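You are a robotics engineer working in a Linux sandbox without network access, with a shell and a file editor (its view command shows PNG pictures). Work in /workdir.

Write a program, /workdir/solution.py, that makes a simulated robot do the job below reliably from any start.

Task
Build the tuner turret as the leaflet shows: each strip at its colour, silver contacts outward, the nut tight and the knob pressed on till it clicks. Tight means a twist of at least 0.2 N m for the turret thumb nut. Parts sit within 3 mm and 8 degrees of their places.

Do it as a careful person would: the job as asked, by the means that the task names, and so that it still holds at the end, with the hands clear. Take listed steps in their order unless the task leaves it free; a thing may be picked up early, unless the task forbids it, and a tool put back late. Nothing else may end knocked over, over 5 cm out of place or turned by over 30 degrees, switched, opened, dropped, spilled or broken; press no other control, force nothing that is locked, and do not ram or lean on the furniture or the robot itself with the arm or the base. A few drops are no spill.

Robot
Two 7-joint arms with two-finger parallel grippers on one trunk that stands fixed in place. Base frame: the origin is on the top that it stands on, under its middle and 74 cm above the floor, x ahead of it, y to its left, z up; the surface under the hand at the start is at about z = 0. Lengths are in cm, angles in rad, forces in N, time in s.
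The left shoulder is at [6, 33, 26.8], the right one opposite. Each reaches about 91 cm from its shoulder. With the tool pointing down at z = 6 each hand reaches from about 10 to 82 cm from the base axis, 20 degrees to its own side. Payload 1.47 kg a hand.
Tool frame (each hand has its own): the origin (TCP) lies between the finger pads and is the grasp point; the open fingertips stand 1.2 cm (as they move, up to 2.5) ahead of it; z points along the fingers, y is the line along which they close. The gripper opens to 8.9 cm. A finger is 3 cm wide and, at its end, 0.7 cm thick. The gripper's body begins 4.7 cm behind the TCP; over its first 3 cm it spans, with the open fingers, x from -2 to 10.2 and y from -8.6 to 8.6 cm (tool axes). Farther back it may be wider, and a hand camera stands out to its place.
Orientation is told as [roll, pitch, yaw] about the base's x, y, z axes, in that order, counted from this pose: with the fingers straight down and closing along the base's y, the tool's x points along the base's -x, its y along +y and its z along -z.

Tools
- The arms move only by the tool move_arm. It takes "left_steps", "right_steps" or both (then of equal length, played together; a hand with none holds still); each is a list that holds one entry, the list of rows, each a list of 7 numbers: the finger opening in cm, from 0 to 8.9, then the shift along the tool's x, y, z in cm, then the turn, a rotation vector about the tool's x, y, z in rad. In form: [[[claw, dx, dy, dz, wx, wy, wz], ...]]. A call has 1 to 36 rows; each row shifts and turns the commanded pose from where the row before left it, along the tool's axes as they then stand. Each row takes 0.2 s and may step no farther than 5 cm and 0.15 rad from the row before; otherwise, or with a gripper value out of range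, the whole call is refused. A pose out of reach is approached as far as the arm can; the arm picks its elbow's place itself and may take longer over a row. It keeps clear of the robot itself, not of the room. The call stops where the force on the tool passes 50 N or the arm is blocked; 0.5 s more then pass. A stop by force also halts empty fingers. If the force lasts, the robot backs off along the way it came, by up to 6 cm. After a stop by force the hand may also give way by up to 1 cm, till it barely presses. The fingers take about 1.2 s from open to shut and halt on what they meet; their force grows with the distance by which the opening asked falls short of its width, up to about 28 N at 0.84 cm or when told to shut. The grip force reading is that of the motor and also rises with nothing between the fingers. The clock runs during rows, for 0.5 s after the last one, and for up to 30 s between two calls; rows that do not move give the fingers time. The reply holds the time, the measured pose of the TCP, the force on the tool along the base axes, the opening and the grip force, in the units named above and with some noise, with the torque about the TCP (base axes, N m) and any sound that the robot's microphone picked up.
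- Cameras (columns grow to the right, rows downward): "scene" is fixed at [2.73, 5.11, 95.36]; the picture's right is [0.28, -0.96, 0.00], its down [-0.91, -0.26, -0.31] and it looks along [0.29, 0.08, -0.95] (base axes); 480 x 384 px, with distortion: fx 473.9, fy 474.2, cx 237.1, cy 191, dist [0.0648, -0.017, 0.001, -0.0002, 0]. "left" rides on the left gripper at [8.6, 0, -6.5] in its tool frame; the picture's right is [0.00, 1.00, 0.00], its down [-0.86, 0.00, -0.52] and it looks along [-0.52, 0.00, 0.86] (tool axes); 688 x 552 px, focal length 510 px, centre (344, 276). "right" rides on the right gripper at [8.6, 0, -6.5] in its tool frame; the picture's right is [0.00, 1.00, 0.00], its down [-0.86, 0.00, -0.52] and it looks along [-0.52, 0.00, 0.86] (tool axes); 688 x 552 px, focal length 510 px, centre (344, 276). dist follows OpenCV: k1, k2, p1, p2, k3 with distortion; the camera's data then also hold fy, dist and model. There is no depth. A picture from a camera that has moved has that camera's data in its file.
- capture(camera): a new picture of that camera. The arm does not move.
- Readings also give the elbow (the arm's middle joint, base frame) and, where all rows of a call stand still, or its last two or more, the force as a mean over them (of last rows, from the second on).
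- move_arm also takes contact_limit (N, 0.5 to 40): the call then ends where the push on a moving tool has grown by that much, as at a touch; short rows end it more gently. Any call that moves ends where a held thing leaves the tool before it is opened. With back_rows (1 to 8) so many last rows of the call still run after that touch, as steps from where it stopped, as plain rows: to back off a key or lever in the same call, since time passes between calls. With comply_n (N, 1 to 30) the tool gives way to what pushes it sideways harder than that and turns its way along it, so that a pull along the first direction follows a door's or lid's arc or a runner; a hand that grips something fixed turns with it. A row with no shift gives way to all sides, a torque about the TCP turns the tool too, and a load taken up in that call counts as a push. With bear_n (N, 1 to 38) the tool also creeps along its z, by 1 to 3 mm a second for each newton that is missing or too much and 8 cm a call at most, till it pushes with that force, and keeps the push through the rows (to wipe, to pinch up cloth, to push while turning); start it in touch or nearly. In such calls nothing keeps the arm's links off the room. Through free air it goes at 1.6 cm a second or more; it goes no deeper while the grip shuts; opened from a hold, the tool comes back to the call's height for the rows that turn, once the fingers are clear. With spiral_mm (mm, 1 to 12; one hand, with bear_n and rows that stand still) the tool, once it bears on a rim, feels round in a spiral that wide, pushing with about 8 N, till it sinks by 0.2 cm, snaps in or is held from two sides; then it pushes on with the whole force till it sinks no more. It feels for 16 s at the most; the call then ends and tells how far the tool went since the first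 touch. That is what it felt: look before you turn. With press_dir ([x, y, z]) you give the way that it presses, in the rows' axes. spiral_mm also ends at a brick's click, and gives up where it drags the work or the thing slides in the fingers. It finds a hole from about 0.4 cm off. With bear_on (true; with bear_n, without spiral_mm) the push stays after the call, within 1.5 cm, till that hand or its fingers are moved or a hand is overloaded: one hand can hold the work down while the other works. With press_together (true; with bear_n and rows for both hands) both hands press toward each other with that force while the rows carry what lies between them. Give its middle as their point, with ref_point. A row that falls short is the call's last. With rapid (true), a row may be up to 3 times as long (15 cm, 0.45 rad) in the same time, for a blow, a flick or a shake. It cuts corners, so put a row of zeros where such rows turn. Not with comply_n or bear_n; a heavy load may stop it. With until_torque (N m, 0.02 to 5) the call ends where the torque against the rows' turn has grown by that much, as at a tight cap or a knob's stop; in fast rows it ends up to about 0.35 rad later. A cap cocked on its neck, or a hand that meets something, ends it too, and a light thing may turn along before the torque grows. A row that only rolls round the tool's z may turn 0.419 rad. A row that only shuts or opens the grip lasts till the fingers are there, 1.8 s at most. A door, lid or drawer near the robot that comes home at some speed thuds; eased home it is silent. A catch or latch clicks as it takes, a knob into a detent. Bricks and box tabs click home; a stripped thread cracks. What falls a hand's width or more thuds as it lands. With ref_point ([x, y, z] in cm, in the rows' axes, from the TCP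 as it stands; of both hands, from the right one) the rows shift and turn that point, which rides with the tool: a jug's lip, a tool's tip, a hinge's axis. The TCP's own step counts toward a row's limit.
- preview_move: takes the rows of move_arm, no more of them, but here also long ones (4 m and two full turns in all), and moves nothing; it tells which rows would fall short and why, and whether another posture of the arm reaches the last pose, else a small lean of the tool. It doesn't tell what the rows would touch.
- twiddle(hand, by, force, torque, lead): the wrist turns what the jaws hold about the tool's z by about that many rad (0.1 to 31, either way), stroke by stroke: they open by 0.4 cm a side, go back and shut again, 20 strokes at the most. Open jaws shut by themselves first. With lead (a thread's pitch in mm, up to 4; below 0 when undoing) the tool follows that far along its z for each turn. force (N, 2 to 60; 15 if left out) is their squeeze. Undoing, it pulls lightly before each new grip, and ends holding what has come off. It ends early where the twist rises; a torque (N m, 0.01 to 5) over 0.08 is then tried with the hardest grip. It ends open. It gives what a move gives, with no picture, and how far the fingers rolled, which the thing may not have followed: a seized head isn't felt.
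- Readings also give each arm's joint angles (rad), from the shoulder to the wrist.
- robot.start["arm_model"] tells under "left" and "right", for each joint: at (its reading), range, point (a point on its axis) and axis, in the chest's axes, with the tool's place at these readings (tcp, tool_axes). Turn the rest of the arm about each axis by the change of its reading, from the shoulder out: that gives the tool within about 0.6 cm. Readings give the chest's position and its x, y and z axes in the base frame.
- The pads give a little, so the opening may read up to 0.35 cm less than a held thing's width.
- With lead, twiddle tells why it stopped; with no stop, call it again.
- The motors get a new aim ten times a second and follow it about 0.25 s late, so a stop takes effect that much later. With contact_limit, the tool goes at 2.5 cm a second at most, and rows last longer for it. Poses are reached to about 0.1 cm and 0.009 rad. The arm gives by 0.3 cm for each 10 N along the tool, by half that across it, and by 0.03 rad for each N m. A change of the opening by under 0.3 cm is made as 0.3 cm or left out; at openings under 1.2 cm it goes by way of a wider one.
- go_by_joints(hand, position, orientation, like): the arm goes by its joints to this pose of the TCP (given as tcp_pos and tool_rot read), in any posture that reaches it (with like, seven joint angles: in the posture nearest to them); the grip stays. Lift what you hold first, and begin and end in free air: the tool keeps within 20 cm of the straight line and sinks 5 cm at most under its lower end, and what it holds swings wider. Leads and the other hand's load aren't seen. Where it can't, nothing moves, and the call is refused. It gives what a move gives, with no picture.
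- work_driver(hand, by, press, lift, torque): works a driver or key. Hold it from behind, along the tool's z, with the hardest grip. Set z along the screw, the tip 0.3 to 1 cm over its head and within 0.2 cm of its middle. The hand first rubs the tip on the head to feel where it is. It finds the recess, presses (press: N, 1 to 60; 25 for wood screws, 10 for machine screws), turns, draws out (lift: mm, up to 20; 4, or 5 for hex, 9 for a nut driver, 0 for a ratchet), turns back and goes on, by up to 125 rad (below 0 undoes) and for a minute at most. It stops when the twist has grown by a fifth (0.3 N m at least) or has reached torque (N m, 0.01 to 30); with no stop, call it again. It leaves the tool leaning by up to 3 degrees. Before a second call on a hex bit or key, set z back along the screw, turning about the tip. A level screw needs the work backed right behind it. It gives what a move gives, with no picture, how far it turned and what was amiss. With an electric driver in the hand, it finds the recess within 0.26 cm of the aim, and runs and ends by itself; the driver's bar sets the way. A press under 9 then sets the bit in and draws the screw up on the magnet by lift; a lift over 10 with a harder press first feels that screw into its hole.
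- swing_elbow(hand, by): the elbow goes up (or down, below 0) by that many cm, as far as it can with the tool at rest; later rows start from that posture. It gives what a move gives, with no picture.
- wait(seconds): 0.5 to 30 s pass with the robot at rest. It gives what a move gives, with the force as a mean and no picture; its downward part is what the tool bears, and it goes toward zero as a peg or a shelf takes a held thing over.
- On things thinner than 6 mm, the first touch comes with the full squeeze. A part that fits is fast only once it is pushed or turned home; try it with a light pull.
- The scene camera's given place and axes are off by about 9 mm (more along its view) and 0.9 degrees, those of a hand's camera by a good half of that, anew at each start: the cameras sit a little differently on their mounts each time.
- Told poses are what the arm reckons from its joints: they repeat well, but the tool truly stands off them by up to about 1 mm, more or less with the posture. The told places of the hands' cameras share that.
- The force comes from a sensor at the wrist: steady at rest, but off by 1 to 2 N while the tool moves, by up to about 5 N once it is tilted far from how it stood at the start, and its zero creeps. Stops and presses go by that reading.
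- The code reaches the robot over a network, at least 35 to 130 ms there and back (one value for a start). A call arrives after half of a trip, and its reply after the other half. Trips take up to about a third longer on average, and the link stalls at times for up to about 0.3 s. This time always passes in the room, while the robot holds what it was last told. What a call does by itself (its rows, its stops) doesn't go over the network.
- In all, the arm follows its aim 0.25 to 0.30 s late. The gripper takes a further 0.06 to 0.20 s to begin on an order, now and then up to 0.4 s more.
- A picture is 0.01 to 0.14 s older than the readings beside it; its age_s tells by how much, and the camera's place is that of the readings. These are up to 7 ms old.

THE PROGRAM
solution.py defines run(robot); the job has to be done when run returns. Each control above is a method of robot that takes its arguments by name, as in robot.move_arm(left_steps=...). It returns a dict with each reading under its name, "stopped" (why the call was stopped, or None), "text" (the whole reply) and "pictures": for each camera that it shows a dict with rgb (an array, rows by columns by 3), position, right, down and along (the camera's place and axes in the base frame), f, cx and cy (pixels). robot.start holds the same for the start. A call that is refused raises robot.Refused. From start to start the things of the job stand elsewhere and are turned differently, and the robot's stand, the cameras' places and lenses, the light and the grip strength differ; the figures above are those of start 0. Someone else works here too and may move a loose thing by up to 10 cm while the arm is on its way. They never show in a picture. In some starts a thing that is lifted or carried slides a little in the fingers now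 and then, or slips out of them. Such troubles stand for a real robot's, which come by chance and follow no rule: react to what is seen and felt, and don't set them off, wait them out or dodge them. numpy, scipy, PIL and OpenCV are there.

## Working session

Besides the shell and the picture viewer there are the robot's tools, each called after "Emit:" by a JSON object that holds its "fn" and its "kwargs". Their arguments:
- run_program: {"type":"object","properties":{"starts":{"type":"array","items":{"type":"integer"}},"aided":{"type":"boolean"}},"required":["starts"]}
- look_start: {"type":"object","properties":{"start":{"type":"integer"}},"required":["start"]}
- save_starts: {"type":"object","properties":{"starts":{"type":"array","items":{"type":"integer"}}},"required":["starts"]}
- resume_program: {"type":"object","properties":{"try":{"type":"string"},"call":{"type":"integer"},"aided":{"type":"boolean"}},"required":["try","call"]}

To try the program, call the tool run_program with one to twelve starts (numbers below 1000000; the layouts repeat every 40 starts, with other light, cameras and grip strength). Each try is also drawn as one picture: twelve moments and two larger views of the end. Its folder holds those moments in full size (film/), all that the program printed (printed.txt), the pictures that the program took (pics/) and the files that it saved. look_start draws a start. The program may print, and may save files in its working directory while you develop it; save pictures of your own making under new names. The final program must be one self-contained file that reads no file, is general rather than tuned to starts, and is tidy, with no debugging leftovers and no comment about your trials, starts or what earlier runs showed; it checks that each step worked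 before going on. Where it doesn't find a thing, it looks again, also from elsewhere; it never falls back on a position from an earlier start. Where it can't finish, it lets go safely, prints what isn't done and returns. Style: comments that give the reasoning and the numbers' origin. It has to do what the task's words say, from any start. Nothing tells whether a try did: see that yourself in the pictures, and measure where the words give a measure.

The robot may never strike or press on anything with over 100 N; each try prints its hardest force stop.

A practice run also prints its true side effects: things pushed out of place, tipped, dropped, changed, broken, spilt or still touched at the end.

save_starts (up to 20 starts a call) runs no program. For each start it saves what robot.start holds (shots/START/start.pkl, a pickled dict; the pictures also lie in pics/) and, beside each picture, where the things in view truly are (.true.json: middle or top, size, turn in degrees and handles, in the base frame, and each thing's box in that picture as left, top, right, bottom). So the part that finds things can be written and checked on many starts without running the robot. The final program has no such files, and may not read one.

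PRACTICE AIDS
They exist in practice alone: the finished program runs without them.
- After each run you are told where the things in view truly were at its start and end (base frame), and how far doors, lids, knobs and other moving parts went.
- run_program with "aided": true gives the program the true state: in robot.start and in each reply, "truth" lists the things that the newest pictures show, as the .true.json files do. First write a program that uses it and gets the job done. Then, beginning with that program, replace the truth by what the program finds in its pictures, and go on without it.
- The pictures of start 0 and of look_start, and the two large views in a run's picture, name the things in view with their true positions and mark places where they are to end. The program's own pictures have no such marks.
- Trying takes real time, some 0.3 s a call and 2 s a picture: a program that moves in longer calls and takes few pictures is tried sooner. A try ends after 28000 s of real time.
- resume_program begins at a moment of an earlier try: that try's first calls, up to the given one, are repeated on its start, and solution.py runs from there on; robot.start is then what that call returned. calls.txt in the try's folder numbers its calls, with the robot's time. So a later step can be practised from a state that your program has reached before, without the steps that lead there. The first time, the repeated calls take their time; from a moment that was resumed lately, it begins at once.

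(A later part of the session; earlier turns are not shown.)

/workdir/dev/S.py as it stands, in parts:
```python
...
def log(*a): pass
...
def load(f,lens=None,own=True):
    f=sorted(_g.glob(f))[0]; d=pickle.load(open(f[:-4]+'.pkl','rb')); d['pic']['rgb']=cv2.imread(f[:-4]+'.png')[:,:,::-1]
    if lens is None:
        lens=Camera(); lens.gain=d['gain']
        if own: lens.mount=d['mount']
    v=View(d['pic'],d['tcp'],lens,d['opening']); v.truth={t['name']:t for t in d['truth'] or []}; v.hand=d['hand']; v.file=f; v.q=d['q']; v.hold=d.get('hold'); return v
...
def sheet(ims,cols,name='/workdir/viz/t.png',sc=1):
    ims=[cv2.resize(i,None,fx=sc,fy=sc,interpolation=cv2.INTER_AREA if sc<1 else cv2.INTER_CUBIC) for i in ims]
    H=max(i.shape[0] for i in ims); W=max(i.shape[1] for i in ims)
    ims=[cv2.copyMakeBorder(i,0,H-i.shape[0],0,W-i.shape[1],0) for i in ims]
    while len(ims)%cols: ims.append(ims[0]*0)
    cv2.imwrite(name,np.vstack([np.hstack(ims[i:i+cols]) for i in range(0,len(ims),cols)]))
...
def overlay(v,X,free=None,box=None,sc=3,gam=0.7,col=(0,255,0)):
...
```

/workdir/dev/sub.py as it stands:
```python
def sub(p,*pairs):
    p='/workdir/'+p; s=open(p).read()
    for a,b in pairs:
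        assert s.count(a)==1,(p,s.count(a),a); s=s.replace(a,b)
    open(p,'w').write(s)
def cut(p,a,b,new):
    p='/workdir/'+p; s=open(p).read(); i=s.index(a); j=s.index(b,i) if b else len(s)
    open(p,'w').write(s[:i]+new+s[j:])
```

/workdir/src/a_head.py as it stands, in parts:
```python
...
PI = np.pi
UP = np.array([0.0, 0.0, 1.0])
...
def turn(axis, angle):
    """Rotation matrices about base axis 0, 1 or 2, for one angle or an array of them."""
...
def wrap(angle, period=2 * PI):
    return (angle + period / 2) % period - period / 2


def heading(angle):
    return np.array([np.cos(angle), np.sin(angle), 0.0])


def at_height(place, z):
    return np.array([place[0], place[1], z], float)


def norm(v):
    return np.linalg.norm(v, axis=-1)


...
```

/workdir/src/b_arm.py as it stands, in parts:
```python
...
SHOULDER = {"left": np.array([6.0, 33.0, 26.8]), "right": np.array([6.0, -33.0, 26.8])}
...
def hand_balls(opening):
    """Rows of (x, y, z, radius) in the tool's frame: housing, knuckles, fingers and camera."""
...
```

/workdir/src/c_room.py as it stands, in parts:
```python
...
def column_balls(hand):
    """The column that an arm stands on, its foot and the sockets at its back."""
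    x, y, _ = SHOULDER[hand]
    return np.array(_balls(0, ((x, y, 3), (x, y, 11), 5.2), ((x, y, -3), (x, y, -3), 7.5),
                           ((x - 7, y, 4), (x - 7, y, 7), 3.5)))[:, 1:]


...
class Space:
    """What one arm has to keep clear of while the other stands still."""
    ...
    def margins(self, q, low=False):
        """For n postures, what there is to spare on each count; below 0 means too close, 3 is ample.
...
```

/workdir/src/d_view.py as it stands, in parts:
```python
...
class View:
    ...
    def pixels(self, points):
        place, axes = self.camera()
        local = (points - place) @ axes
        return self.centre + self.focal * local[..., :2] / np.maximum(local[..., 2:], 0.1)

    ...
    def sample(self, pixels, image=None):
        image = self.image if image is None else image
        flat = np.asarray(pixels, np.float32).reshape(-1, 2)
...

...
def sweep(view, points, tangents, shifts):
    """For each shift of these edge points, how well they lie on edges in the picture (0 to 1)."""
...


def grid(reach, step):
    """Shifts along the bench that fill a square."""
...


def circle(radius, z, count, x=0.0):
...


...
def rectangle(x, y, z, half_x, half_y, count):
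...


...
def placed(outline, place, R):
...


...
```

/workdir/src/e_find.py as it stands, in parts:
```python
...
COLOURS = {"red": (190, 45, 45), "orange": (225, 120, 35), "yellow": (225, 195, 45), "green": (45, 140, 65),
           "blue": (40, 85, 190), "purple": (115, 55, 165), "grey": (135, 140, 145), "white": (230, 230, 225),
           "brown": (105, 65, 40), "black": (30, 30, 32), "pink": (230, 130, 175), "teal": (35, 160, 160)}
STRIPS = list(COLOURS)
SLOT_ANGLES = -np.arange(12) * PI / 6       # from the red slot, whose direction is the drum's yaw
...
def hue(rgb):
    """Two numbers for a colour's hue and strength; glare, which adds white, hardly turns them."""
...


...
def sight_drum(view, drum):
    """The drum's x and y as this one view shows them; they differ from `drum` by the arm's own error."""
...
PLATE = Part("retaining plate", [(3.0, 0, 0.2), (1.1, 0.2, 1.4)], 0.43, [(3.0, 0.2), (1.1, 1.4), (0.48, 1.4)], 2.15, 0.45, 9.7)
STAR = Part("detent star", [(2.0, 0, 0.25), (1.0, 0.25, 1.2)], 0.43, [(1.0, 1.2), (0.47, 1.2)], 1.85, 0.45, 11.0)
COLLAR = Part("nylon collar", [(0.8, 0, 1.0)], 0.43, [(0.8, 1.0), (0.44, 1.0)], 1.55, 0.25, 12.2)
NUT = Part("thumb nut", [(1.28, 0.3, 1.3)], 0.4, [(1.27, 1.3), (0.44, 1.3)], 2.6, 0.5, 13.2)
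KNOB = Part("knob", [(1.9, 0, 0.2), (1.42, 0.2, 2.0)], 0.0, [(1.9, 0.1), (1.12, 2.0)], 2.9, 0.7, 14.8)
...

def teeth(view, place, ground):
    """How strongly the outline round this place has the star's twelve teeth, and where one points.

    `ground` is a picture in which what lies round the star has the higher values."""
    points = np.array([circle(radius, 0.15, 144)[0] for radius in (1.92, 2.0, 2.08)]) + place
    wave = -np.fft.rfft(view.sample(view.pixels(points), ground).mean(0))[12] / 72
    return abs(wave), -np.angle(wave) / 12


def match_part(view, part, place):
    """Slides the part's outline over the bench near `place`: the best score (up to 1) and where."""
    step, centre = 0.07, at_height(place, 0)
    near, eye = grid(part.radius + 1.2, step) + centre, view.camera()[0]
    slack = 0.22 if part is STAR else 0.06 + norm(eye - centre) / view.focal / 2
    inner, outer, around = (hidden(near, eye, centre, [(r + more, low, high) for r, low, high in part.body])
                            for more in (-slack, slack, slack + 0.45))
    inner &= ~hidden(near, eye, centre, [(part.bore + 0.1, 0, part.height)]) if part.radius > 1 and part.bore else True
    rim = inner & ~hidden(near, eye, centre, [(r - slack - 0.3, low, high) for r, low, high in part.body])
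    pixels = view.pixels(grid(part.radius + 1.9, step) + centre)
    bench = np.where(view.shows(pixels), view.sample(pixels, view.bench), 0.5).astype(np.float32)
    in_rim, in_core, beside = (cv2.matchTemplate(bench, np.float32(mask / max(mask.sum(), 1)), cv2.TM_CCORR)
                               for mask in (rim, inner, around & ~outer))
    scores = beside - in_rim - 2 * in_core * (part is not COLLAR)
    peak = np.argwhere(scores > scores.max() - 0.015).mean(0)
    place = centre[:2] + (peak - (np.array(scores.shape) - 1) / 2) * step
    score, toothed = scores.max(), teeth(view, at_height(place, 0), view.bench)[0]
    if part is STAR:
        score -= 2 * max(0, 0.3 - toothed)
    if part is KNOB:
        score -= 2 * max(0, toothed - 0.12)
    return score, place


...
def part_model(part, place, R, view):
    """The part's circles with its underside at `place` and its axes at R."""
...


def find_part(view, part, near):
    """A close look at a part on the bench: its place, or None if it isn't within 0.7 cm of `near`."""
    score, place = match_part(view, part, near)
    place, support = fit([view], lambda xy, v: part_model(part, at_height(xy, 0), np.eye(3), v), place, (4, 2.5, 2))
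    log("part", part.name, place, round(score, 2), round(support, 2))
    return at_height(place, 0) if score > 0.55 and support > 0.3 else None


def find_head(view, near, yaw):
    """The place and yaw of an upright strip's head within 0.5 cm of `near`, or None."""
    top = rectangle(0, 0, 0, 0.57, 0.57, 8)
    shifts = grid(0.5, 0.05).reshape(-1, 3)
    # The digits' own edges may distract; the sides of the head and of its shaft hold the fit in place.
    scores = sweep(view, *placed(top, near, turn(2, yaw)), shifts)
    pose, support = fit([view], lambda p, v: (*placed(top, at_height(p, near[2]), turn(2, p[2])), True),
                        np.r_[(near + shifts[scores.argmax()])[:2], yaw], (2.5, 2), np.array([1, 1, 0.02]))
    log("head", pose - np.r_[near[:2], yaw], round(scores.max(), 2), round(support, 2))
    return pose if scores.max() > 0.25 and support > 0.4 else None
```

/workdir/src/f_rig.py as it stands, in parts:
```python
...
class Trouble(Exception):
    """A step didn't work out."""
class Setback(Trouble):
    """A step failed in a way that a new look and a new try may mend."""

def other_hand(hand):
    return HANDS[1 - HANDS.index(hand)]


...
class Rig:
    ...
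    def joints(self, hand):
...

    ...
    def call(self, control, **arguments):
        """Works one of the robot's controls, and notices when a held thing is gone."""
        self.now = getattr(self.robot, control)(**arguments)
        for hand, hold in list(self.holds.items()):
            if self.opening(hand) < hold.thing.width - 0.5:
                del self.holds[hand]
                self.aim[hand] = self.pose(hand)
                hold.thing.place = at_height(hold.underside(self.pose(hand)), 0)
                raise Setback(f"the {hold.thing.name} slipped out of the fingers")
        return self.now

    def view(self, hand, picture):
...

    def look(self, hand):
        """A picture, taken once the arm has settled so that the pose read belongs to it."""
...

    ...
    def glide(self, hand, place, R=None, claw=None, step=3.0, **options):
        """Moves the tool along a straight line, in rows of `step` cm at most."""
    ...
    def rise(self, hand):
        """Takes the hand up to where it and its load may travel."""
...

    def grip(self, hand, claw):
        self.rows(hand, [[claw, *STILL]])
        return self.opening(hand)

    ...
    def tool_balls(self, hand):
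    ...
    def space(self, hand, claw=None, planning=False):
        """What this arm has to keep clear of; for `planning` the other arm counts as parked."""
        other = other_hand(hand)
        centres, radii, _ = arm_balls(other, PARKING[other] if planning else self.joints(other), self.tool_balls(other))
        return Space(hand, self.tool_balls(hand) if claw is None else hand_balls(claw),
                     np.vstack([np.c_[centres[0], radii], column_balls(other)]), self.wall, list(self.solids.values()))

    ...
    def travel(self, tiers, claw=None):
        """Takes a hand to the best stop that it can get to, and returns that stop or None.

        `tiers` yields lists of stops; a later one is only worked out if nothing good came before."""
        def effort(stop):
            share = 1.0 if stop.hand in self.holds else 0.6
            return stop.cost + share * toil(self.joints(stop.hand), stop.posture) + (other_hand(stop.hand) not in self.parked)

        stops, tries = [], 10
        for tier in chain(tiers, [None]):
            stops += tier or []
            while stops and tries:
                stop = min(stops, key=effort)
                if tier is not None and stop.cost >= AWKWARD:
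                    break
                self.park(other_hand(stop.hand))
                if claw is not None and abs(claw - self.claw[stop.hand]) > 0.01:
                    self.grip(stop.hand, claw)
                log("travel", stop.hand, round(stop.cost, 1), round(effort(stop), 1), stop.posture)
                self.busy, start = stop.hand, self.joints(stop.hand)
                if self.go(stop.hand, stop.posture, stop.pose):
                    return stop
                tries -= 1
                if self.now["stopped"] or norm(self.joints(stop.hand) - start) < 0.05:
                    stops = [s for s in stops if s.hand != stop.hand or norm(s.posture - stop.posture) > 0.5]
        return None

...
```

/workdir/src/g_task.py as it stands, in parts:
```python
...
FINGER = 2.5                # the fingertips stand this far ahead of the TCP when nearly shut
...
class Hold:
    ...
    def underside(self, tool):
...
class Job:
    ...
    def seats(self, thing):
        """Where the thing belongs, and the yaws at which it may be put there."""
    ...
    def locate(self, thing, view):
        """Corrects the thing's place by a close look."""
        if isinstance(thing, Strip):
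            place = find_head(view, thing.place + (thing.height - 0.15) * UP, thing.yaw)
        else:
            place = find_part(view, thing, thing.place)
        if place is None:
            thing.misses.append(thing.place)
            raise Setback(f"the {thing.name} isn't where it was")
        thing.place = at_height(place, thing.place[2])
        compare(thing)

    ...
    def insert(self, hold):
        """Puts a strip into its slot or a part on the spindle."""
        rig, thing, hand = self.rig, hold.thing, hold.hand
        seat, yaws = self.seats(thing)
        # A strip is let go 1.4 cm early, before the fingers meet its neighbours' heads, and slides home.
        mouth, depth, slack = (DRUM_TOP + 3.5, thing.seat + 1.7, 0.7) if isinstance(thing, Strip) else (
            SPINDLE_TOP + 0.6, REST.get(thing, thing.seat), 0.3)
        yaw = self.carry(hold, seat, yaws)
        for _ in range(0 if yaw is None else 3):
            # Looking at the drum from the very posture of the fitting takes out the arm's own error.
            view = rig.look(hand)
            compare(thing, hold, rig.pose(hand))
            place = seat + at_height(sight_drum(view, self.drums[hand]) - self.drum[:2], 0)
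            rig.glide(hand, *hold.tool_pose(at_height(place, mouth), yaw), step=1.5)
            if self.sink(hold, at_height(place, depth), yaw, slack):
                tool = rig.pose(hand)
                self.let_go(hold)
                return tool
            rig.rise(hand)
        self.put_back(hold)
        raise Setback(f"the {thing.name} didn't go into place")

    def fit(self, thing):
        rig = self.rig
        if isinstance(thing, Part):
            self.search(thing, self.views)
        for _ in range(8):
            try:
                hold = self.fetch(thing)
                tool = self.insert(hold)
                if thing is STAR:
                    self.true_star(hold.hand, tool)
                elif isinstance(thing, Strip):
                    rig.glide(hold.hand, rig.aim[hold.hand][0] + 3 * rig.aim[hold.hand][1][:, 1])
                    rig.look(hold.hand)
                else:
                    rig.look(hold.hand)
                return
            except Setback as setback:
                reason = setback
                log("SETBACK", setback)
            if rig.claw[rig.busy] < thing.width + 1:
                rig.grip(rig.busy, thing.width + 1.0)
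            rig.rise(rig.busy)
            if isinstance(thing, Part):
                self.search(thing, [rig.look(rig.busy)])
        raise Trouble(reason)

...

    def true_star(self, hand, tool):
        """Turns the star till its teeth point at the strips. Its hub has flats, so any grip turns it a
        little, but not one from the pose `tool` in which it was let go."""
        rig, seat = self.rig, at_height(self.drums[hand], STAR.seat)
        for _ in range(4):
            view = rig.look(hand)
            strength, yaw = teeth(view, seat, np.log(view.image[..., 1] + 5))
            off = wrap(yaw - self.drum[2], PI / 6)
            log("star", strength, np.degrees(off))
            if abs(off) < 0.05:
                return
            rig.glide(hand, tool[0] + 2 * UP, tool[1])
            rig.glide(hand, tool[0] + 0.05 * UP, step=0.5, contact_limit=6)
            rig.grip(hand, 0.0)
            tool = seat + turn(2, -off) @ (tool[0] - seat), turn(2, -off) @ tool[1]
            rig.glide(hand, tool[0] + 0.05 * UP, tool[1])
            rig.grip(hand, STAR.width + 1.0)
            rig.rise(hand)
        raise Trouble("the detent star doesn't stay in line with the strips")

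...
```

```bash
cd /workdir && cat > /tmp/e1.py <<'EOF'
exec(open('dev/sub.py').read())
cut('src/e_find.py','def teeth(view, place, ground):','def match_part','''def toothiness(view, place):
    """How strongly the outline round this place on the bench has the star's twelve teeth."""
    points = np.array([circle(radius, 0.15, 144)[0] for radius in (1.92, 2.0, 2.08)]) + place
    return abs(np.fft.rfft(view.sample(view.pixels(points), view.bench).mean(0))[12]) / 72


''')
sub('src/e_find.py',
("teeth(view, at_height(place, 0), view.bench)[0]","toothiness(view, at_height(place, 0))"),
('''def find_part(view, part, near):
    """A close look at a part on the bench: its place, or None if it isn't within 0.7 cm of `near`."""
    score, place = match_part(view, part, near)
    place, support = fit([view], lambda xy, v: part_model(part, at_height(xy, 0), np.eye(3), v), place, (4, 2.5, 2))
''','''def star_edges():
    out, along = circle(1.0, 0.0, 144)
    wave = np.arange(144)[:, None] * PI / 6
    radius, slope = 2.055 + 0.165 * np.cos(wave), -12 * 0.165 * np.sin(wave)
    return radius * out + 0.25 * UP, (radius * along + slope * out) / np.hypot(radius, slope)


def fit_star(view, near):
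    """The star's x and y and the yaw of one tooth, and how well they are borne out. Only its edges
    count, for it shines brighter or darker than what is under it as the light falls."""
    edges, shifts, yaws = star_edges(), grid(0.2, 0.05).reshape(-1, 3), np.arange(20) * PI / 120
    scores = np.array([sweep(view, *placed(edges, near, turn(2, yaw)), shifts) for yaw in yaws])
    k, j = np.unravel_index(scores.argmax(), scores.shape)
    return fit([view], lambda pose, _: (*placed(edges, at_height(pose, near[2]), turn(2, pose[2])), True),
               np.r_[(near + shifts[j])[:2], yaws[k]], (3, 2))


def fit_part(view, part, near):
    """Fits an upright part's edges at the height of `near`: its x and y, and how well they are borne out."""
    if part is STAR:
        pose, support = fit_star(view, near)
        return pose[:2], support
    return fit([view], lambda xy, v: part_model(part, at_height(xy, near[2]), np.eye(3), v), near[:2], (4, 2.5, 2))


def find_part(view, part, near):
    """A close look at a part on the bench: its place, or None if it isn't within 0.7 cm of `near`."""
    score, place = match_part(view, part, near)
    place, support = fit_part(view, part, at_height(place, 0))
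'''),
("and support > 0.4 else None","and support > 0.3 else None"))
sub('src/f_rig.py',
('''        return Space(hand, self.tool_balls(hand) if claw is None else hand_balls(claw),
                     np.vstack([np.c_[centres[0], radii], column_balls(other)]), self.wall, list(self.solids.values()))''',
'''        # go_by_joints refuses to bring a hand within about 14 cm of the other shoulder.
        others = np.vstack([np.c_[centres[0], radii], column_balls(other), [*SHOULDER[other], 12.0]])
        return Space(hand, self.tool_balls(hand) if claw is None else hand_balls(claw), others, self.wall,
                     list(self.solids.values()))'''),
("stops, tries = [], 10","stops, tries = [], 16"),
('''    def grip(self, hand, claw):''','''    def swivel(self, hand, angle):
        """Rolls the hand by this much, to the side with more room."""
        rolls = np.array([angle, -angle])
        spare = self.space(hand).margins(self.joints(hand) + rolls[:, None] * np.eye(7)[6], low=True).min(1)
        self.glide(hand, self.aim[hand][0], self.aim[hand][1] @ turn(2, rolls[spare.argmax()]))

    def grip(self, hand, claw):'''))
sub('src/g_task.py',
('''                    rig.glide(hold.hand, rig.aim[hold.hand][0] + 3 * rig.aim[hold.hand][1][:, 1])
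''','''                    rig.swivel(hold.hand, 0.4)
'''),
('''            view = rig.look(hand)
            strength, yaw = teeth(view, seat, np.log(view.image[..., 1] + 5))
            off = wrap(yaw - self.drum[2], PI / 6)
            log("star", strength, np.degrees(off))
            if abs(off) < 0.05:
                return
''','''            pose, support = fit_star(rig.look(hand), seat)
            off = wrap(pose[2] - self.drum[2], PI / 6)
            log("star", support, np.degrees(off))
            if abs(off) < 0.05:
                return
'''))
EOF
python /tmp/e1.py && cat /tmp/reach.py && ls runs/021_start22/*.png | sed -n '1,200p' | xargs -n1 basename | tr '\n' ' '
```

```text
exec(open('dev/S.py').read())
import time
def clutter(*a): return 0
for s in map(int,sys.argv[2:]):
    t=time.time(); job=offline(s); rig=job.rig; out=[]
    def best(gen):
        st=[]
        for tier in gen:
            st+=tier
            if st and min(x.cost for x in st)<AWKWARD: break
        return min(st,key=lambda x:x.cost) if st else None
    for th in (job.strips if "S" in sys.argv[1] else [])+PARTS:
        if th.place is None: out.append('?'); continue
        b=best(job.grasps(th,job.drums,*job.seats(th)))
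        if b is None and th in PARTS:
            b=best(job.grasps(th,HANDS,np.array([30,5,0.]),YAWS)); out.append('RELAY'+str(th.place[:2]))
        out.append('NONE' if b is None else f"{b.hand[0]}{b.choice[1]*10:+.0f}"+('' if b.cost<AWKWARD else f'!{b.cost:.0f}'))
    sides=[]
    for side in job.block[2]+np.array([0,PI]):
        b=best(rig.stops(job.drums,{(yaw,spin):[look_pose(at_height(job.block,5)+2*heading(side),30,yaw,CAMERA_TILT,spin)] for yaw in side+np.array([0,.3,-.3]) for spin in spins},8.9,cost=spins[-1]) for spins in ((0.0,),(-0.8,0.8),(-1.6,1.6),(-2.6,2.6)))
        sides.append(b and round(b.cost,1))
    b=best(rig.stops(job.drums,{(yaw,roll):descent(NUT,at_height(job.drum,13.2),yaw,0.) for yaw in YAWS},3.8,k,roll) for k,roll in enumerate((2.4,1.2)))
    print(s,job.drum[:2],''.join(h[0] for h in job.drums),' '.join(out),'blk',*sides,'nut',b and (round(float(b.cost),1),b.choice[1]),f'{time.time()-t:.0f}s',flush=True)
film.png v001_right_survey.png v002_right_survey.png v003_left_survey.png v004_left_cal.png v005_left_cal.png v006_left_cal.png v007_left_cal.png v008_left_cal.png v009_right_cal.png v010_right_cal.png v011_right_cal.png v012_right_cal.png v013_right_cal.png v014_right_block.png v015_right_block.png v016_right_red.png v017_right_red.png v018_right_red.png v019_left_orange.png v020_left_orange.png v021_left_orange.png v022_left_yellow.png v023_left_yellow.png v024_left_yellow.png v025_left_green.png v026_left_green.png v027_left_green.png v028_left_blue.png v029_left_blue.png v030_left_blue.png v031_left_purple.png v032_left_purple.png v033_left_purple.png v034_left_grey.png v035_left_grey.png v036_left_grey.png v037_left_grey.png v038_left_white.png v039_left_white.png v040_left_white.png v041_left_brown.png v042_left_brown.png v043_left_brown.png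 v044_left_black.png v045_left_black.png v046_left_black.png v047_left_pink.png v048_left_pink.png v049_left_pink.png v050_left_teal.png v051_left_teal.png v052_left_teal.png v053_right_plate.png v054_right_plate.png v055_right_plate.png v056_left_plate.png v057_left_plate.png v058_left_plate.png v059_left_plate.png v060_left_plate.png v061_left_plate.png v062_left_plate.png v063_left_plate.png v064_left_plate.png v065_left_plate.png v066_left_plate.png v067_left_plate.png v068_left_star.png v069_left_star.png v070_left_star.png v071_left_star.png v072_left_star.png v073_right_collar.png v074_right_collar.png v075_right_collar.png v076_right_collar.png v077_right_nut.png v078_right_nut.png v079_right_nut.png v080_right_nut.png v081_right_nut.png v082_right_knob.png v083_right_knob.png v084_right_knob.png v085_right_knob.png v086_right_knob.png 
```

```bash
cd /workdir && cat > /tmp/v1.py <<'EOF'
exec(open('dev/S.py').read())
ims=[]
for r in ('021_start22','021_start37'):
    fs=sorted(_g.glob(f'runs/{r}/v*.png'))
    for tagn,th in (('red',0),('purple',5),('black',9),('plate',PLATE),('collar',COLLAR),('nut',NUT),('knob',KNOB)):
        f=[f for f in fs if f.endswith(tagn+'.png')]
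        vs=[load(x) for x in f]
        k=max(i for i,v in enumerate(vs) if v.hold is not None)+1
        v=vs[k]
        t=[t for n,t in v.truth.items() if tagn in n]
        c=np.array(t[0]['centre']) if t else None
        print(r,tagn,v.file[-22:],c)
        if c is None: c=v.tool_place-9*UP
        p=v.pixels(c+ (3.4*UP if isinstance(th,int) else 0))
        ims.append(overlay(v,c[None],box=(p[0],p[1],120),sc=240))
sheet(ims,7)
EOF
python /tmp/v1.py
```

```text
021_start22 red t22/v018_right_red.png [18.7  3.   6.2]
021_start22 purple 2/v033_left_purple.png [24.8  4.6  6.2]
021_start22 black 22/v046_left_black.png [22.  -0.3  6.2]
021_start22 plate 22/v067_left_plate.png [22.   3.  10.4]
021_start22 collar /v076_right_collar.png [21.9  3.  12.8]
021_start22 nut t22/v080_right_nut.png [22.   3.  14.7]
021_start22 knob 22/v085_right_knob.png None
021_start37 red rt37/v013_left_red.png [18.7 33.   6.2]
021_start37 purple 7/v028_left_purple.png [24.9 34.6  6.2]
021_start37 black 37/v040_left_black.png [22.  29.7  6.2]
021_start37 plate 37/v050_left_plate.png [22.  33.  10.4]
021_start37 collar 7/v059_left_collar.png [22.  33.  12.8]
021_start37 nut rt37/v063_left_nut.png [22.  33.  14.7]
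021_start37 knob t37/v068_left_knob.png [22.  33.  15.9]
```

View /workdir/viz/t.png

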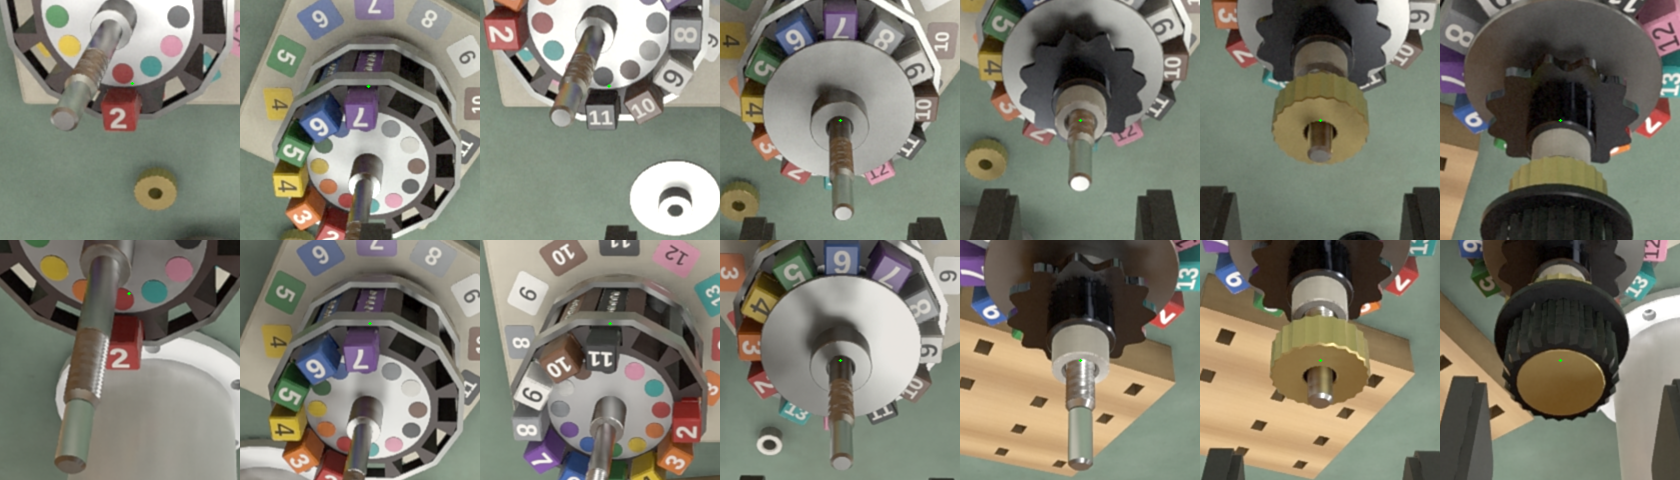

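```bash
cd /workdir && cat > /tmp/v2.py <<'EOF'
exec(open('dev/S.py').read())
HEAD=rectangle(0,0,0,0.57,0.57,8)
for r,drum in (('021_start22',np.array([22,3,PI])),('021_start37',np.array([22,33,PI]))):
    fs=sorted(_g.glob(f'runs/{r}/v*.png'))
    for tagn,th in list(zip(STRIPS,range(12)))+[('plate',PLATE),('star',STAR),('collar',COLLAR),('nut',NUT),('knob',KNOB)]:
        f=[f for f in fs if f.endswith(tagn+'.png')]
        vs=[load(x) for x in f]
        k=max(i for i,v in enumerate(vs) if v.hold is not None)+1
        v=vs[k]; c=at_height(sight_drum(v,drum),0)
        if isinstance(th,int):
            a=drum[2]+SLOT_ANGLES[th]; seat=c+3.3*heading(a)+9.45*UP
            lifts=np.arange(-0.3,2.5,0.05)
            sc=sweep(v,*placed(HEAD,seat,turn(2,a)),(lifts[:,None,None,None]*UP+grid(0.05,0.05)).reshape(-1,3)).reshape(len(lifts),-1).max(1)
            print(r,tagn,(c[:2]-drum[:2]).round(2),'lift',lifts[sc.argmax()].round(2),sc.max().round(2),'high',sc[lifts>0.5].max().round(2))
        else:
            z={NUT:14.0,KNOB:14.95}.get(th,th.seat)
            out=[]
            for dz in (0,-0.5,0.5,1.5):
                p,s=fit_part(v,th,at_height(c,z+dz)); out.append(((p-c[:2]).round(2),round(float(s),2)))
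            print(r,tagn,(c[:2]-drum[:2]).round(2),out)
EOF
python /tmp/v2.py
```

```text
021_start22 red [0.05 0.05] lift 0.15 0.66 high 0.44
021_start22 orange [-0.03 -0.  ] lift -0.0 0.74 high 0.43
021_start22 yellow [ 0.   -0.02] lift 0.05 0.83 high 0.53
021_start22 green [-0.   -0.02] lift 0.1 0.83 high 0.6
021_start22 blue [-0.03  0.01] lift 0.05 0.77 high 0.56
021_start22 purple [-0.    0.05] lift 0.15 0.73 high 0.44
021_start22 grey [-0.02  0.  ] lift -0.1 0.77 high 0.45
021_start22 white [0.   0.01] lift -0.05 0.84 high 0.57
021_start22 brown [0.07 0.04] lift 0.1 0.66 high 0.54
021_start22 black [0.04 0.04] lift 0.05 0.77 high 0.48
021_start22 pink [ 0.06 -0.02] lift -0.15 0.81 high 0.59
021_start22 teal [ 0.05 -0.04] lift -0.05 0.79 high 0.6
021_start22 plate [-0.    0.01] [(array([0.03, 0.06]), 0.54), (array([-0.17, -0.08]), 0.42), (array([0.04, 0.1 ]), 0.3), (array([0.01, 0.08]), 0.26)]
021_start22 star [0.01 0.  ] [(array([-0.07,  0.02]), 0.74), (array([-0.04, -0.19]), 0.31), (array([-0.09,  0.24]), 0.36), (array([-0.04,  0.16]), 0.26)]
021_start22 collar [0.07 0.06] [(array([0.01, 0.02]), 0.34), (array([0.06, 0.05]), 0.3), (array([0.03, 0.03]), 0.28), (array([-0.05,  0.03]), 0.19)]
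021_start22 nut [0.04 0.06] [(array([0.03, 0.04]), 0.53), (array([0.05, 0.08]), 0.19), (array([-0.03, -0.08]), 0.16), (array([0., 0.]), 0.0)]
021_start22 knob [0. 0.] [(array([-0.03, -0.04]), 0.31), (array([0., 0.]), 0.0), (array([ 0.02, -0.03]), 0.0), (array([0., 0.]), 0.0)]
021_start37 red [-0.05 -0.  ] lift -0.2 0.72 high 0.44
021_start37 orange [-0.01  0.  ] lift -0.0 0.76 high 0.41
021_start37 yellow [-0.01  0.02] lift -0.05 0.78 high 0.44
021_start37 green [ 0.02 -0.  ] lift -0.1 0.6 high 0.33
021_start37 blue [-0.    0.05] lift -0.1 0.65 high 0.4
021_start37 purple [-0.03  0.02] lift 0.05 0.68 high 0.46
021_start37 grey [-0.04  0.02] lift 0.1 0.68 high 0.41
021_start37 white [-0.01  0.03] lift -0.1 0.81 high 0.36
021_start37 brown [-0.01  0.02] lift 0.1 0.7 high 0.45
021_start37 black [-0.02  0.01] lift -0.1 0.69 high 0.52
021_start37 pink [ 0.03 -0.  ] lift -0.0 0.84 high 0.67
021_start37 teal [-0.02  0.01] lift -0.0 0.72 high 0.47
021_start37 plate [0.   0.01] [(array([ 0.02, -0.  ]), 0.41), (array([-0.05, -0.2 ]), 0.5), (array([-0.01, -0.  ]), 0.23), (array([-0.01,  0.03]), 0.19)]
021_start37 star [-0.01  0.01] [(array([0.03, 0.07]), 0.79), (array([-0.04, -0.2 ]), 0.36), (array([0.12, 0.23]), 0.26), (array([-0.21,  0.19]), 0.17)]
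021_start37 collar [0. 0.] [(array([ 0.06, -0.09]), 0.7), (array([-0.07,  0.15]), 0.36), (array([-0.01,  0.04]), 0.21), (array([ 0.03, -0.12]), 0.23)]
021_start37 nut [0. 0.] [(array([ 0.05, -0.04]), 0.6), (array([ 0.01, -0.05]), 0.16), (array([-0.02,  0.03]), 0.11), (array([-0.01, -0.01]), 0.16)]
021_start37 knob [0. 0.] [(array([-0.01, -0.02]), 0.47), (array([-0.07,  0.05]), 0.16), (array([0., 0.]), 0.0), (array([0., 0.]), 0.0)]
```

```bash
cd /workdir && cat > /tmp/v3.py <<'EOF'
exec(open('dev/S.py').read())
HEAD=rectangle(0,0,0,0.57,0.57,8)
def test(v,c,drum,th):
    a=drum[2]+SLOT_ANGLES[th]; seat=c+3.3*heading(a)+9.45*UP
    lifts=np.arange(-0.3,2.5,0.05); sh=(lifts[:,None,None,None]*UP+grid(0.05,0.05)).reshape(-1,3)
    sc=sweep(v,*placed(HEAD,seat,turn(2,a)),sh); top=seat+sh[sc.argmax()]
    pose,sup=fit([v],lambda p,_:(*placed(HEAD,at_height(p,top[2]),turn(2,p[2])),True),np.r_[top[:2],a],(2.5,2),np.array([1,1,.02]))
    rim=placed(rectangle(0,0,0,0.45,0.45,7),top,turn(2,a))[0]; col=v.sample(v.pixels(rim)); med=np.median(col,0)
    return f"lift {top[2]-9.45:5.2f} sc {sc.max():.2f} sup {sup:.2f} col {med.round()} spread {np.median(norm(col-med))/med.mean():.2f} hue {norm(hue(med)-hue(COLOURS[STRIPS[th]])):.2f}"
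for r,drum in (('021_start22',np.array([22,3,PI])),('021_start37',np.array([22,33,PI]))):
    fs=sorted(_g.glob(f'runs/{r}/v*.png'))
    for tagn,th in list(zip(STRIPS,range(12))):
        f=[f for f in fs if f.endswith(tagn+'.png')]
        vs=[load(x) for x in f]
        k=max(i for i,v in enumerate(vs) if v.hold is not None)+1
        v=vs[k]; c=at_height(sight_drum(v,drum),0)
        print(f'{tagn:7}',test(v,c,drum,th),'| empty',test(v,c,drum,th+1) if th<11 else '')
EOF
python /tmp/v3.py
```

```text
red     lift  0.15 sc 0.66 sup 0.44 col [109.  34.  31.] spread 0.07 hue 0.36 | empty lift -0.20 sc 0.45 sup 0.38 col [83. 83. 71.] spread 0.16 hue 1.05
orange  lift  0.00 sc 0.74 sup 0.44 col [150.  70.  29.] spread 0.07 hue 0.19 | empty lift  0.05 sc 0.46 sup 0.00 col [74. 80. 68.] spread 0.23 hue 0.90
yellow  lift  0.05 sc 0.83 sup 0.66 col [193. 171. 107.] spread 0.04 hue 0.54 | empty lift  0.05 sc 0.60 sup 0.41 col [69. 84. 67.] spread 0.43 hue 0.66
green   lift  0.10 sc 0.83 sup 0.62 col [ 94. 124.  93.] spread 0.09 hue 0.58 | empty lift  0.15 sc 0.59 sup 0.47 col [122. 132. 160.] spread 0.65 hue 0.84
blue    lift  0.05 sc 0.77 sup 0.50 col [ 60.  76. 118.] spread 0.11 hue 0.58 | empty lift  0.10 sc 0.61 sup 0.59 col [ 88.  74. 105.] spread 0.52 hue 0.48
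purple  lift  0.15 sc 0.73 sup 0.50 col [ 86.  63. 102.] spread 0.16 hue 0.41 | empty lift  0.05 sc 0.51 sup 0.56 col [ 99. 102. 101.] spread 0.75 hue 0.05
grey    lift -0.10 sc 0.77 sup 0.81 col [109. 110. 110.] spread 0.04 hue 0.04 | empty lift  0.80 sc 0.41 sup 0.28 col [82. 95. 80.] spread 0.15 hue 0.11
white   lift -0.05 sc 0.84 sup 0.75 col [177. 174. 165.] spread 0.02 hue 0.04 | empty lift  0.25 sc 0.48 sup 0.44 col [102.  92.  79.] spread 0.60 hue 0.42
brown   lift  0.10 sc 0.66 sup 0.53 col [77. 55. 44.] spread 0.06 hue 0.25 | empty lift  0.05 sc 0.57 sup 0.50 col [55. 49. 49.] spread 0.15 hue 0.10
black   lift  0.05 sc 0.77 sup 0.94 col [97. 97. 95.] spread 0.07 hue 0.05 | empty lift  0.20 sc 0.45 sup 0.25 col [95. 90. 77.] spread 0.53 hue 0.43
pink    lift -0.15 sc 0.81 sup 0.75 col [175. 104. 123.] spread 0.05 hue 0.09 | empty lift  0.15 sc 0.50 sup 0.41 col [37. 83. 80.] spread 1.09 hue 0.43
teal    lift -0.05 sc 0.79 sup 0.81 col [ 40. 117. 110.] spread 0.13 hue 0.26 | empty 
red     lift -0.20 sc 0.72 sup 0.53 col [111.  38.  35.] spread 0.46 hue 0.41 | empty lift -0.20 sc 0.27 sup 0.00 col [57. 50. 43.] spread 0.48 hue 0.98
orange  lift  0.00 sc 0.76 sup 0.44 col [174.  83.  34.] spread 0.03 hue 0.16 | empty lift -0.30 sc 0.31 sup 0.00 col [75. 81. 68.] spread 0.30 hue 0.90
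yellow  lift -0.05 sc 0.78 sup 0.56 col [164. 133.  24.] spread 0.07 hue 0.06 | empty lift  0.30 sc 0.33 sup 0.00 col [74. 77. 65.] spread 0.43 hue 0.76
green   lift -0.10 sc 0.60 sup 0.56 col [37. 83. 40.] spread 0.06 hue 0.28 | empty lift -0.30 sc 0.42 sup 0.38 col [92. 88. 77.] spread 0.27 hue 1.18
blue    lift -0.10 sc 0.65 sup 0.41 col [ 40.  61. 112.] spread 0.45 hue 0.39 | empty lift -0.25 sc 0.46 sup 0.00 col [ 94. 112.  95.] spread 0.27 hue 0.86
purple  lift  0.05 sc 0.68 sup 0.62 col [ 89.  67. 104.] spread 0.16 hue 0.43 | empty lift  0.15 sc 0.48 sup 0.44 col [96. 97. 97.] spread 0.74 hue 0.05
grey    lift  0.10 sc 0.68 sup 0.75 col [81. 81. 79.] spread 0.03 hue 0.07 | empty lift  1.65 sc 0.44 sup 0.00 col [155. 155. 149.] spread 0.02 hue 0.01
white   lift -0.10 sc 0.81 sup 0.69 col [164. 161. 150.] spread 0.01 hue 0.05 | empty lift  0.05 sc 0.48 sup 0.50 col [64. 45. 41.] spread 0.35 hue 0.33
brown   lift  0.10 sc 0.70 sup 0.88 col [110.  95.  87.] spread 0.09 hue 0.42 | empty lift  1.25 sc 0.51 sup 0.38 col [ 92. 105.  90.] spread 0.35 hue 0.14
black   lift -0.10 sc 0.69 sup 0.50 col [45. 45. 44.] spread 0.05 hue 0.05 | empty lift  0.15 sc 0.44 sup 0.50 col [131. 101. 115.] spread 0.39 hue 0.27
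pink    lift  0.00 sc 0.84 sup 0.84 col [189. 120. 138.] spread 0.06 hue 0.12 | empty lift  0.60 sc 0.45 sup 0.00 col [44. 89. 85.] spread 0.96 hue 0.47
teal    lift  0.00 sc 0.72 sup 0.62 col [ 58. 109. 103.] spread 0.06 hue 0.48 | empty 
```

```bash
cd /workdir && cat > /tmp/e2.py <<'EOF'
exec(open('dev/sub.py').read())
cut('src/e_find.py','def find_head(view, near, yaw):',None,'''HEAD_EDGES = rectangle(0, 0, 6.65, 0.57, 0.57, 8)       # the top of a strip's head, where its chamfer ends


def find_head(view, near, yaw):
    """The place of an upright strip within 0.5 cm of `near`, or None."""
    shifts = grid(0.5, 0.05).reshape(-1, 3)
    scores = sweep(view, *placed(HEAD_EDGES, near, turn(2, yaw)), shifts)
    pose, support = fit([view], lambda p, _: (*placed(HEAD_EDGES, at_height(p, near[2]), turn(2, p[2])), True),
                        np.r_[(near + shifts[scores.argmax()])[:2], yaw], (2.5, 2), np.array([1, 1, 0.02]))
    log("head", pose - np.r_[near[:2], yaw], round(scores.max(), 2), round(support, 2))
    return pose[:2] if scores.max() > 0.25 and support > 0.3 else None


def head_lift(view, seat, yaw):
    """How far above its seat a strip stands in its slot."""
    shifts = (np.arange(-0.3, 2.5, 0.05)[:, None, None, None] * UP + grid(0.05, 0.05)).reshape(-1, 3)
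    return shifts[sweep(view, *placed(HEAD_EDGES, seat, turn(2, yaw)), shifts).argmax(), 2]
''')
sub('src/f_rig.py',
('''def other_hand(hand):''','''class Slip(Setback):
    """A held thing is gone; `place` is where its underside was due by then."""

    def __init__(self, thing, place):
        super().__init__(f"the {thing.name} slipped out of the fingers")
        self.place = place


def other_hand(hand):'''),
('''                hold.thing.place = at_height(hold.underside(self.pose(hand)), 0)
                raise Setback(f"the {hold.thing.name} slipped out of the fingers")
''','''                raise Slip(hold.thing, hold.underside(self.pose(hand)))
'''))
sub('src/g_task.py',
("find_head(view, thing.place + (thing.height - 0.15) * UP, thing.yaw)","find_head(view, thing.place, thing.yaw)"),
('''                    rig.swivel(hold.hand, 0.4)
                    rig.look(hold.hand)
                else:
                    rig.look(hold.hand)
                return
            except Setback as setback:
                reason = setback
                log("SETBACK", setback)
''','''                    self.check_strip(thing, hold.hand, tool)
                return
            except Setback as setback:
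                reason = setback
                log("SETBACK", setback, getattr(setback, "place", ""))
                if isinstance(setback, Slip) and isinstance(thing, Part):
                    thing.place = at_height(setback.place, 0)
'''),
('''    def true_star(self, hand, tool):''','''    def check_strip(self, strip, hand, tool):
        """Looks whether the strip, let go from the pose `tool`, slid home, and pushes it there if not."""
        rig, (seat, (yaw,)) = self.rig, self.seats(strip)
        rig.swivel(hand, 0.4)               # else the spindle may hide the head
        view = rig.look(hand)
        lift = head_lift(view, seat + at_height(sight_drum(view, self.drums[hand]) - self.drum[:2], 0), yaw)
        log("lift", lift)
        if lift < 0.35:
            return
        # Shut fingertips that lean meet the head at its edge, 0.6 cm off its middle.
        along = tool[1][:, 2]
        home = seat + (strip.height + 0.6 * norm(along[:2]) / -along[2]) * UP - FINGER * along
        rig.grip(hand, 0.0)
        rig.glide(hand, home + 3 * UP, tool[1])
        rig.glide(hand, home - 0.1 * UP, step=0.3, contact_limit=10)
        stuck = rig.pose(hand)[0][2] > home[2] + 0.25
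        rig.rise(hand)
        if stuck:
            raise Trouble(f"the {strip.name} doesn't go all the way into its slot")

    def true_star(self, hand, tool):'''))
EOF
python /tmp/e2.py && python dev/build.py dev/hooks.py && python -c "
import ast;ast.parse(open('solution.py').read())" && (timeout 500 python /tmp/reach.py P 1 3 4 5 7 19 22 23 27 29 31 32 33 35 38 | cut -c1-150)
```

```text
1 [22.  3.] lr l+0 r+0 ? l+0 l+0 blk 0.0 0.2 nut (0.0, 2.4) 26s
3 [22.  3.] lr r+0 r+0 r-4 r+0 ? blk 0.0 0.0 nut (0.0, 2.4) 22s
4 [27. 28.] l l+0 l+0 l+0 l-2 l+0 blk 0.0 0.0 nut (0.0, 2.4) 13s
5 [27.  8.] lr l+0 r+0 l+0 l+0 ? blk 0.0 None nut (0.0, 2.4) 17s
7 [27.  8.] lr l+0 r+0 l+0 r-2 l+0 blk 0.0 1.5 nut (0.0, 2.4) 27s
19 [27.  8.] lr r+0 r+0 ? ? l+0 blk 0.0 None nut (0.0, 2.4) 15s
22 [22.  3.] lr r+0 r+0 r+0 r-2!5 ? blk 0.0 0.4 nut (0.0, 2.4) 28s
23 [27.  8.] lr r+0 r+0 l+0 l-3 ? blk 0.0 1.2 nut (0.0, 2.4) 21s
27 [22.  8.] lr r+0 l+0 r+0 r+0 r+0 blk 0.0 None nut (0.0, 2.4) 21s
29 [22. 13.] lr r+0 l+0 l+0 l-2 ? blk 0.0 None nut (0.0, 2.4) 17s
31 [27.  8.] lr r+0 l+0 r+0 r-2 r+0 blk 0.0 1.2 nut (0.0, 2.4) 24s
32 [27.  8.] lr r+0 l-4 ? l+0 r-3 blk 0.0 0.0 nut (0.0, 2.4) 26s
33 [22. 33.] l l+0 l+0 ? l+0 l+0 blk 0.0 0.0 nut (0.7, 2.4) 6s
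35 [27. 28.] l l+0 l+0 ? l+0 l+0 blk 0.0 0.5 nut (0.0, 2.4) 9s
38 [22. 23.] l l+0 l+0 l+0 ? ? blk 0.0 5.2 nut (0.0, 2.4) 6s
```

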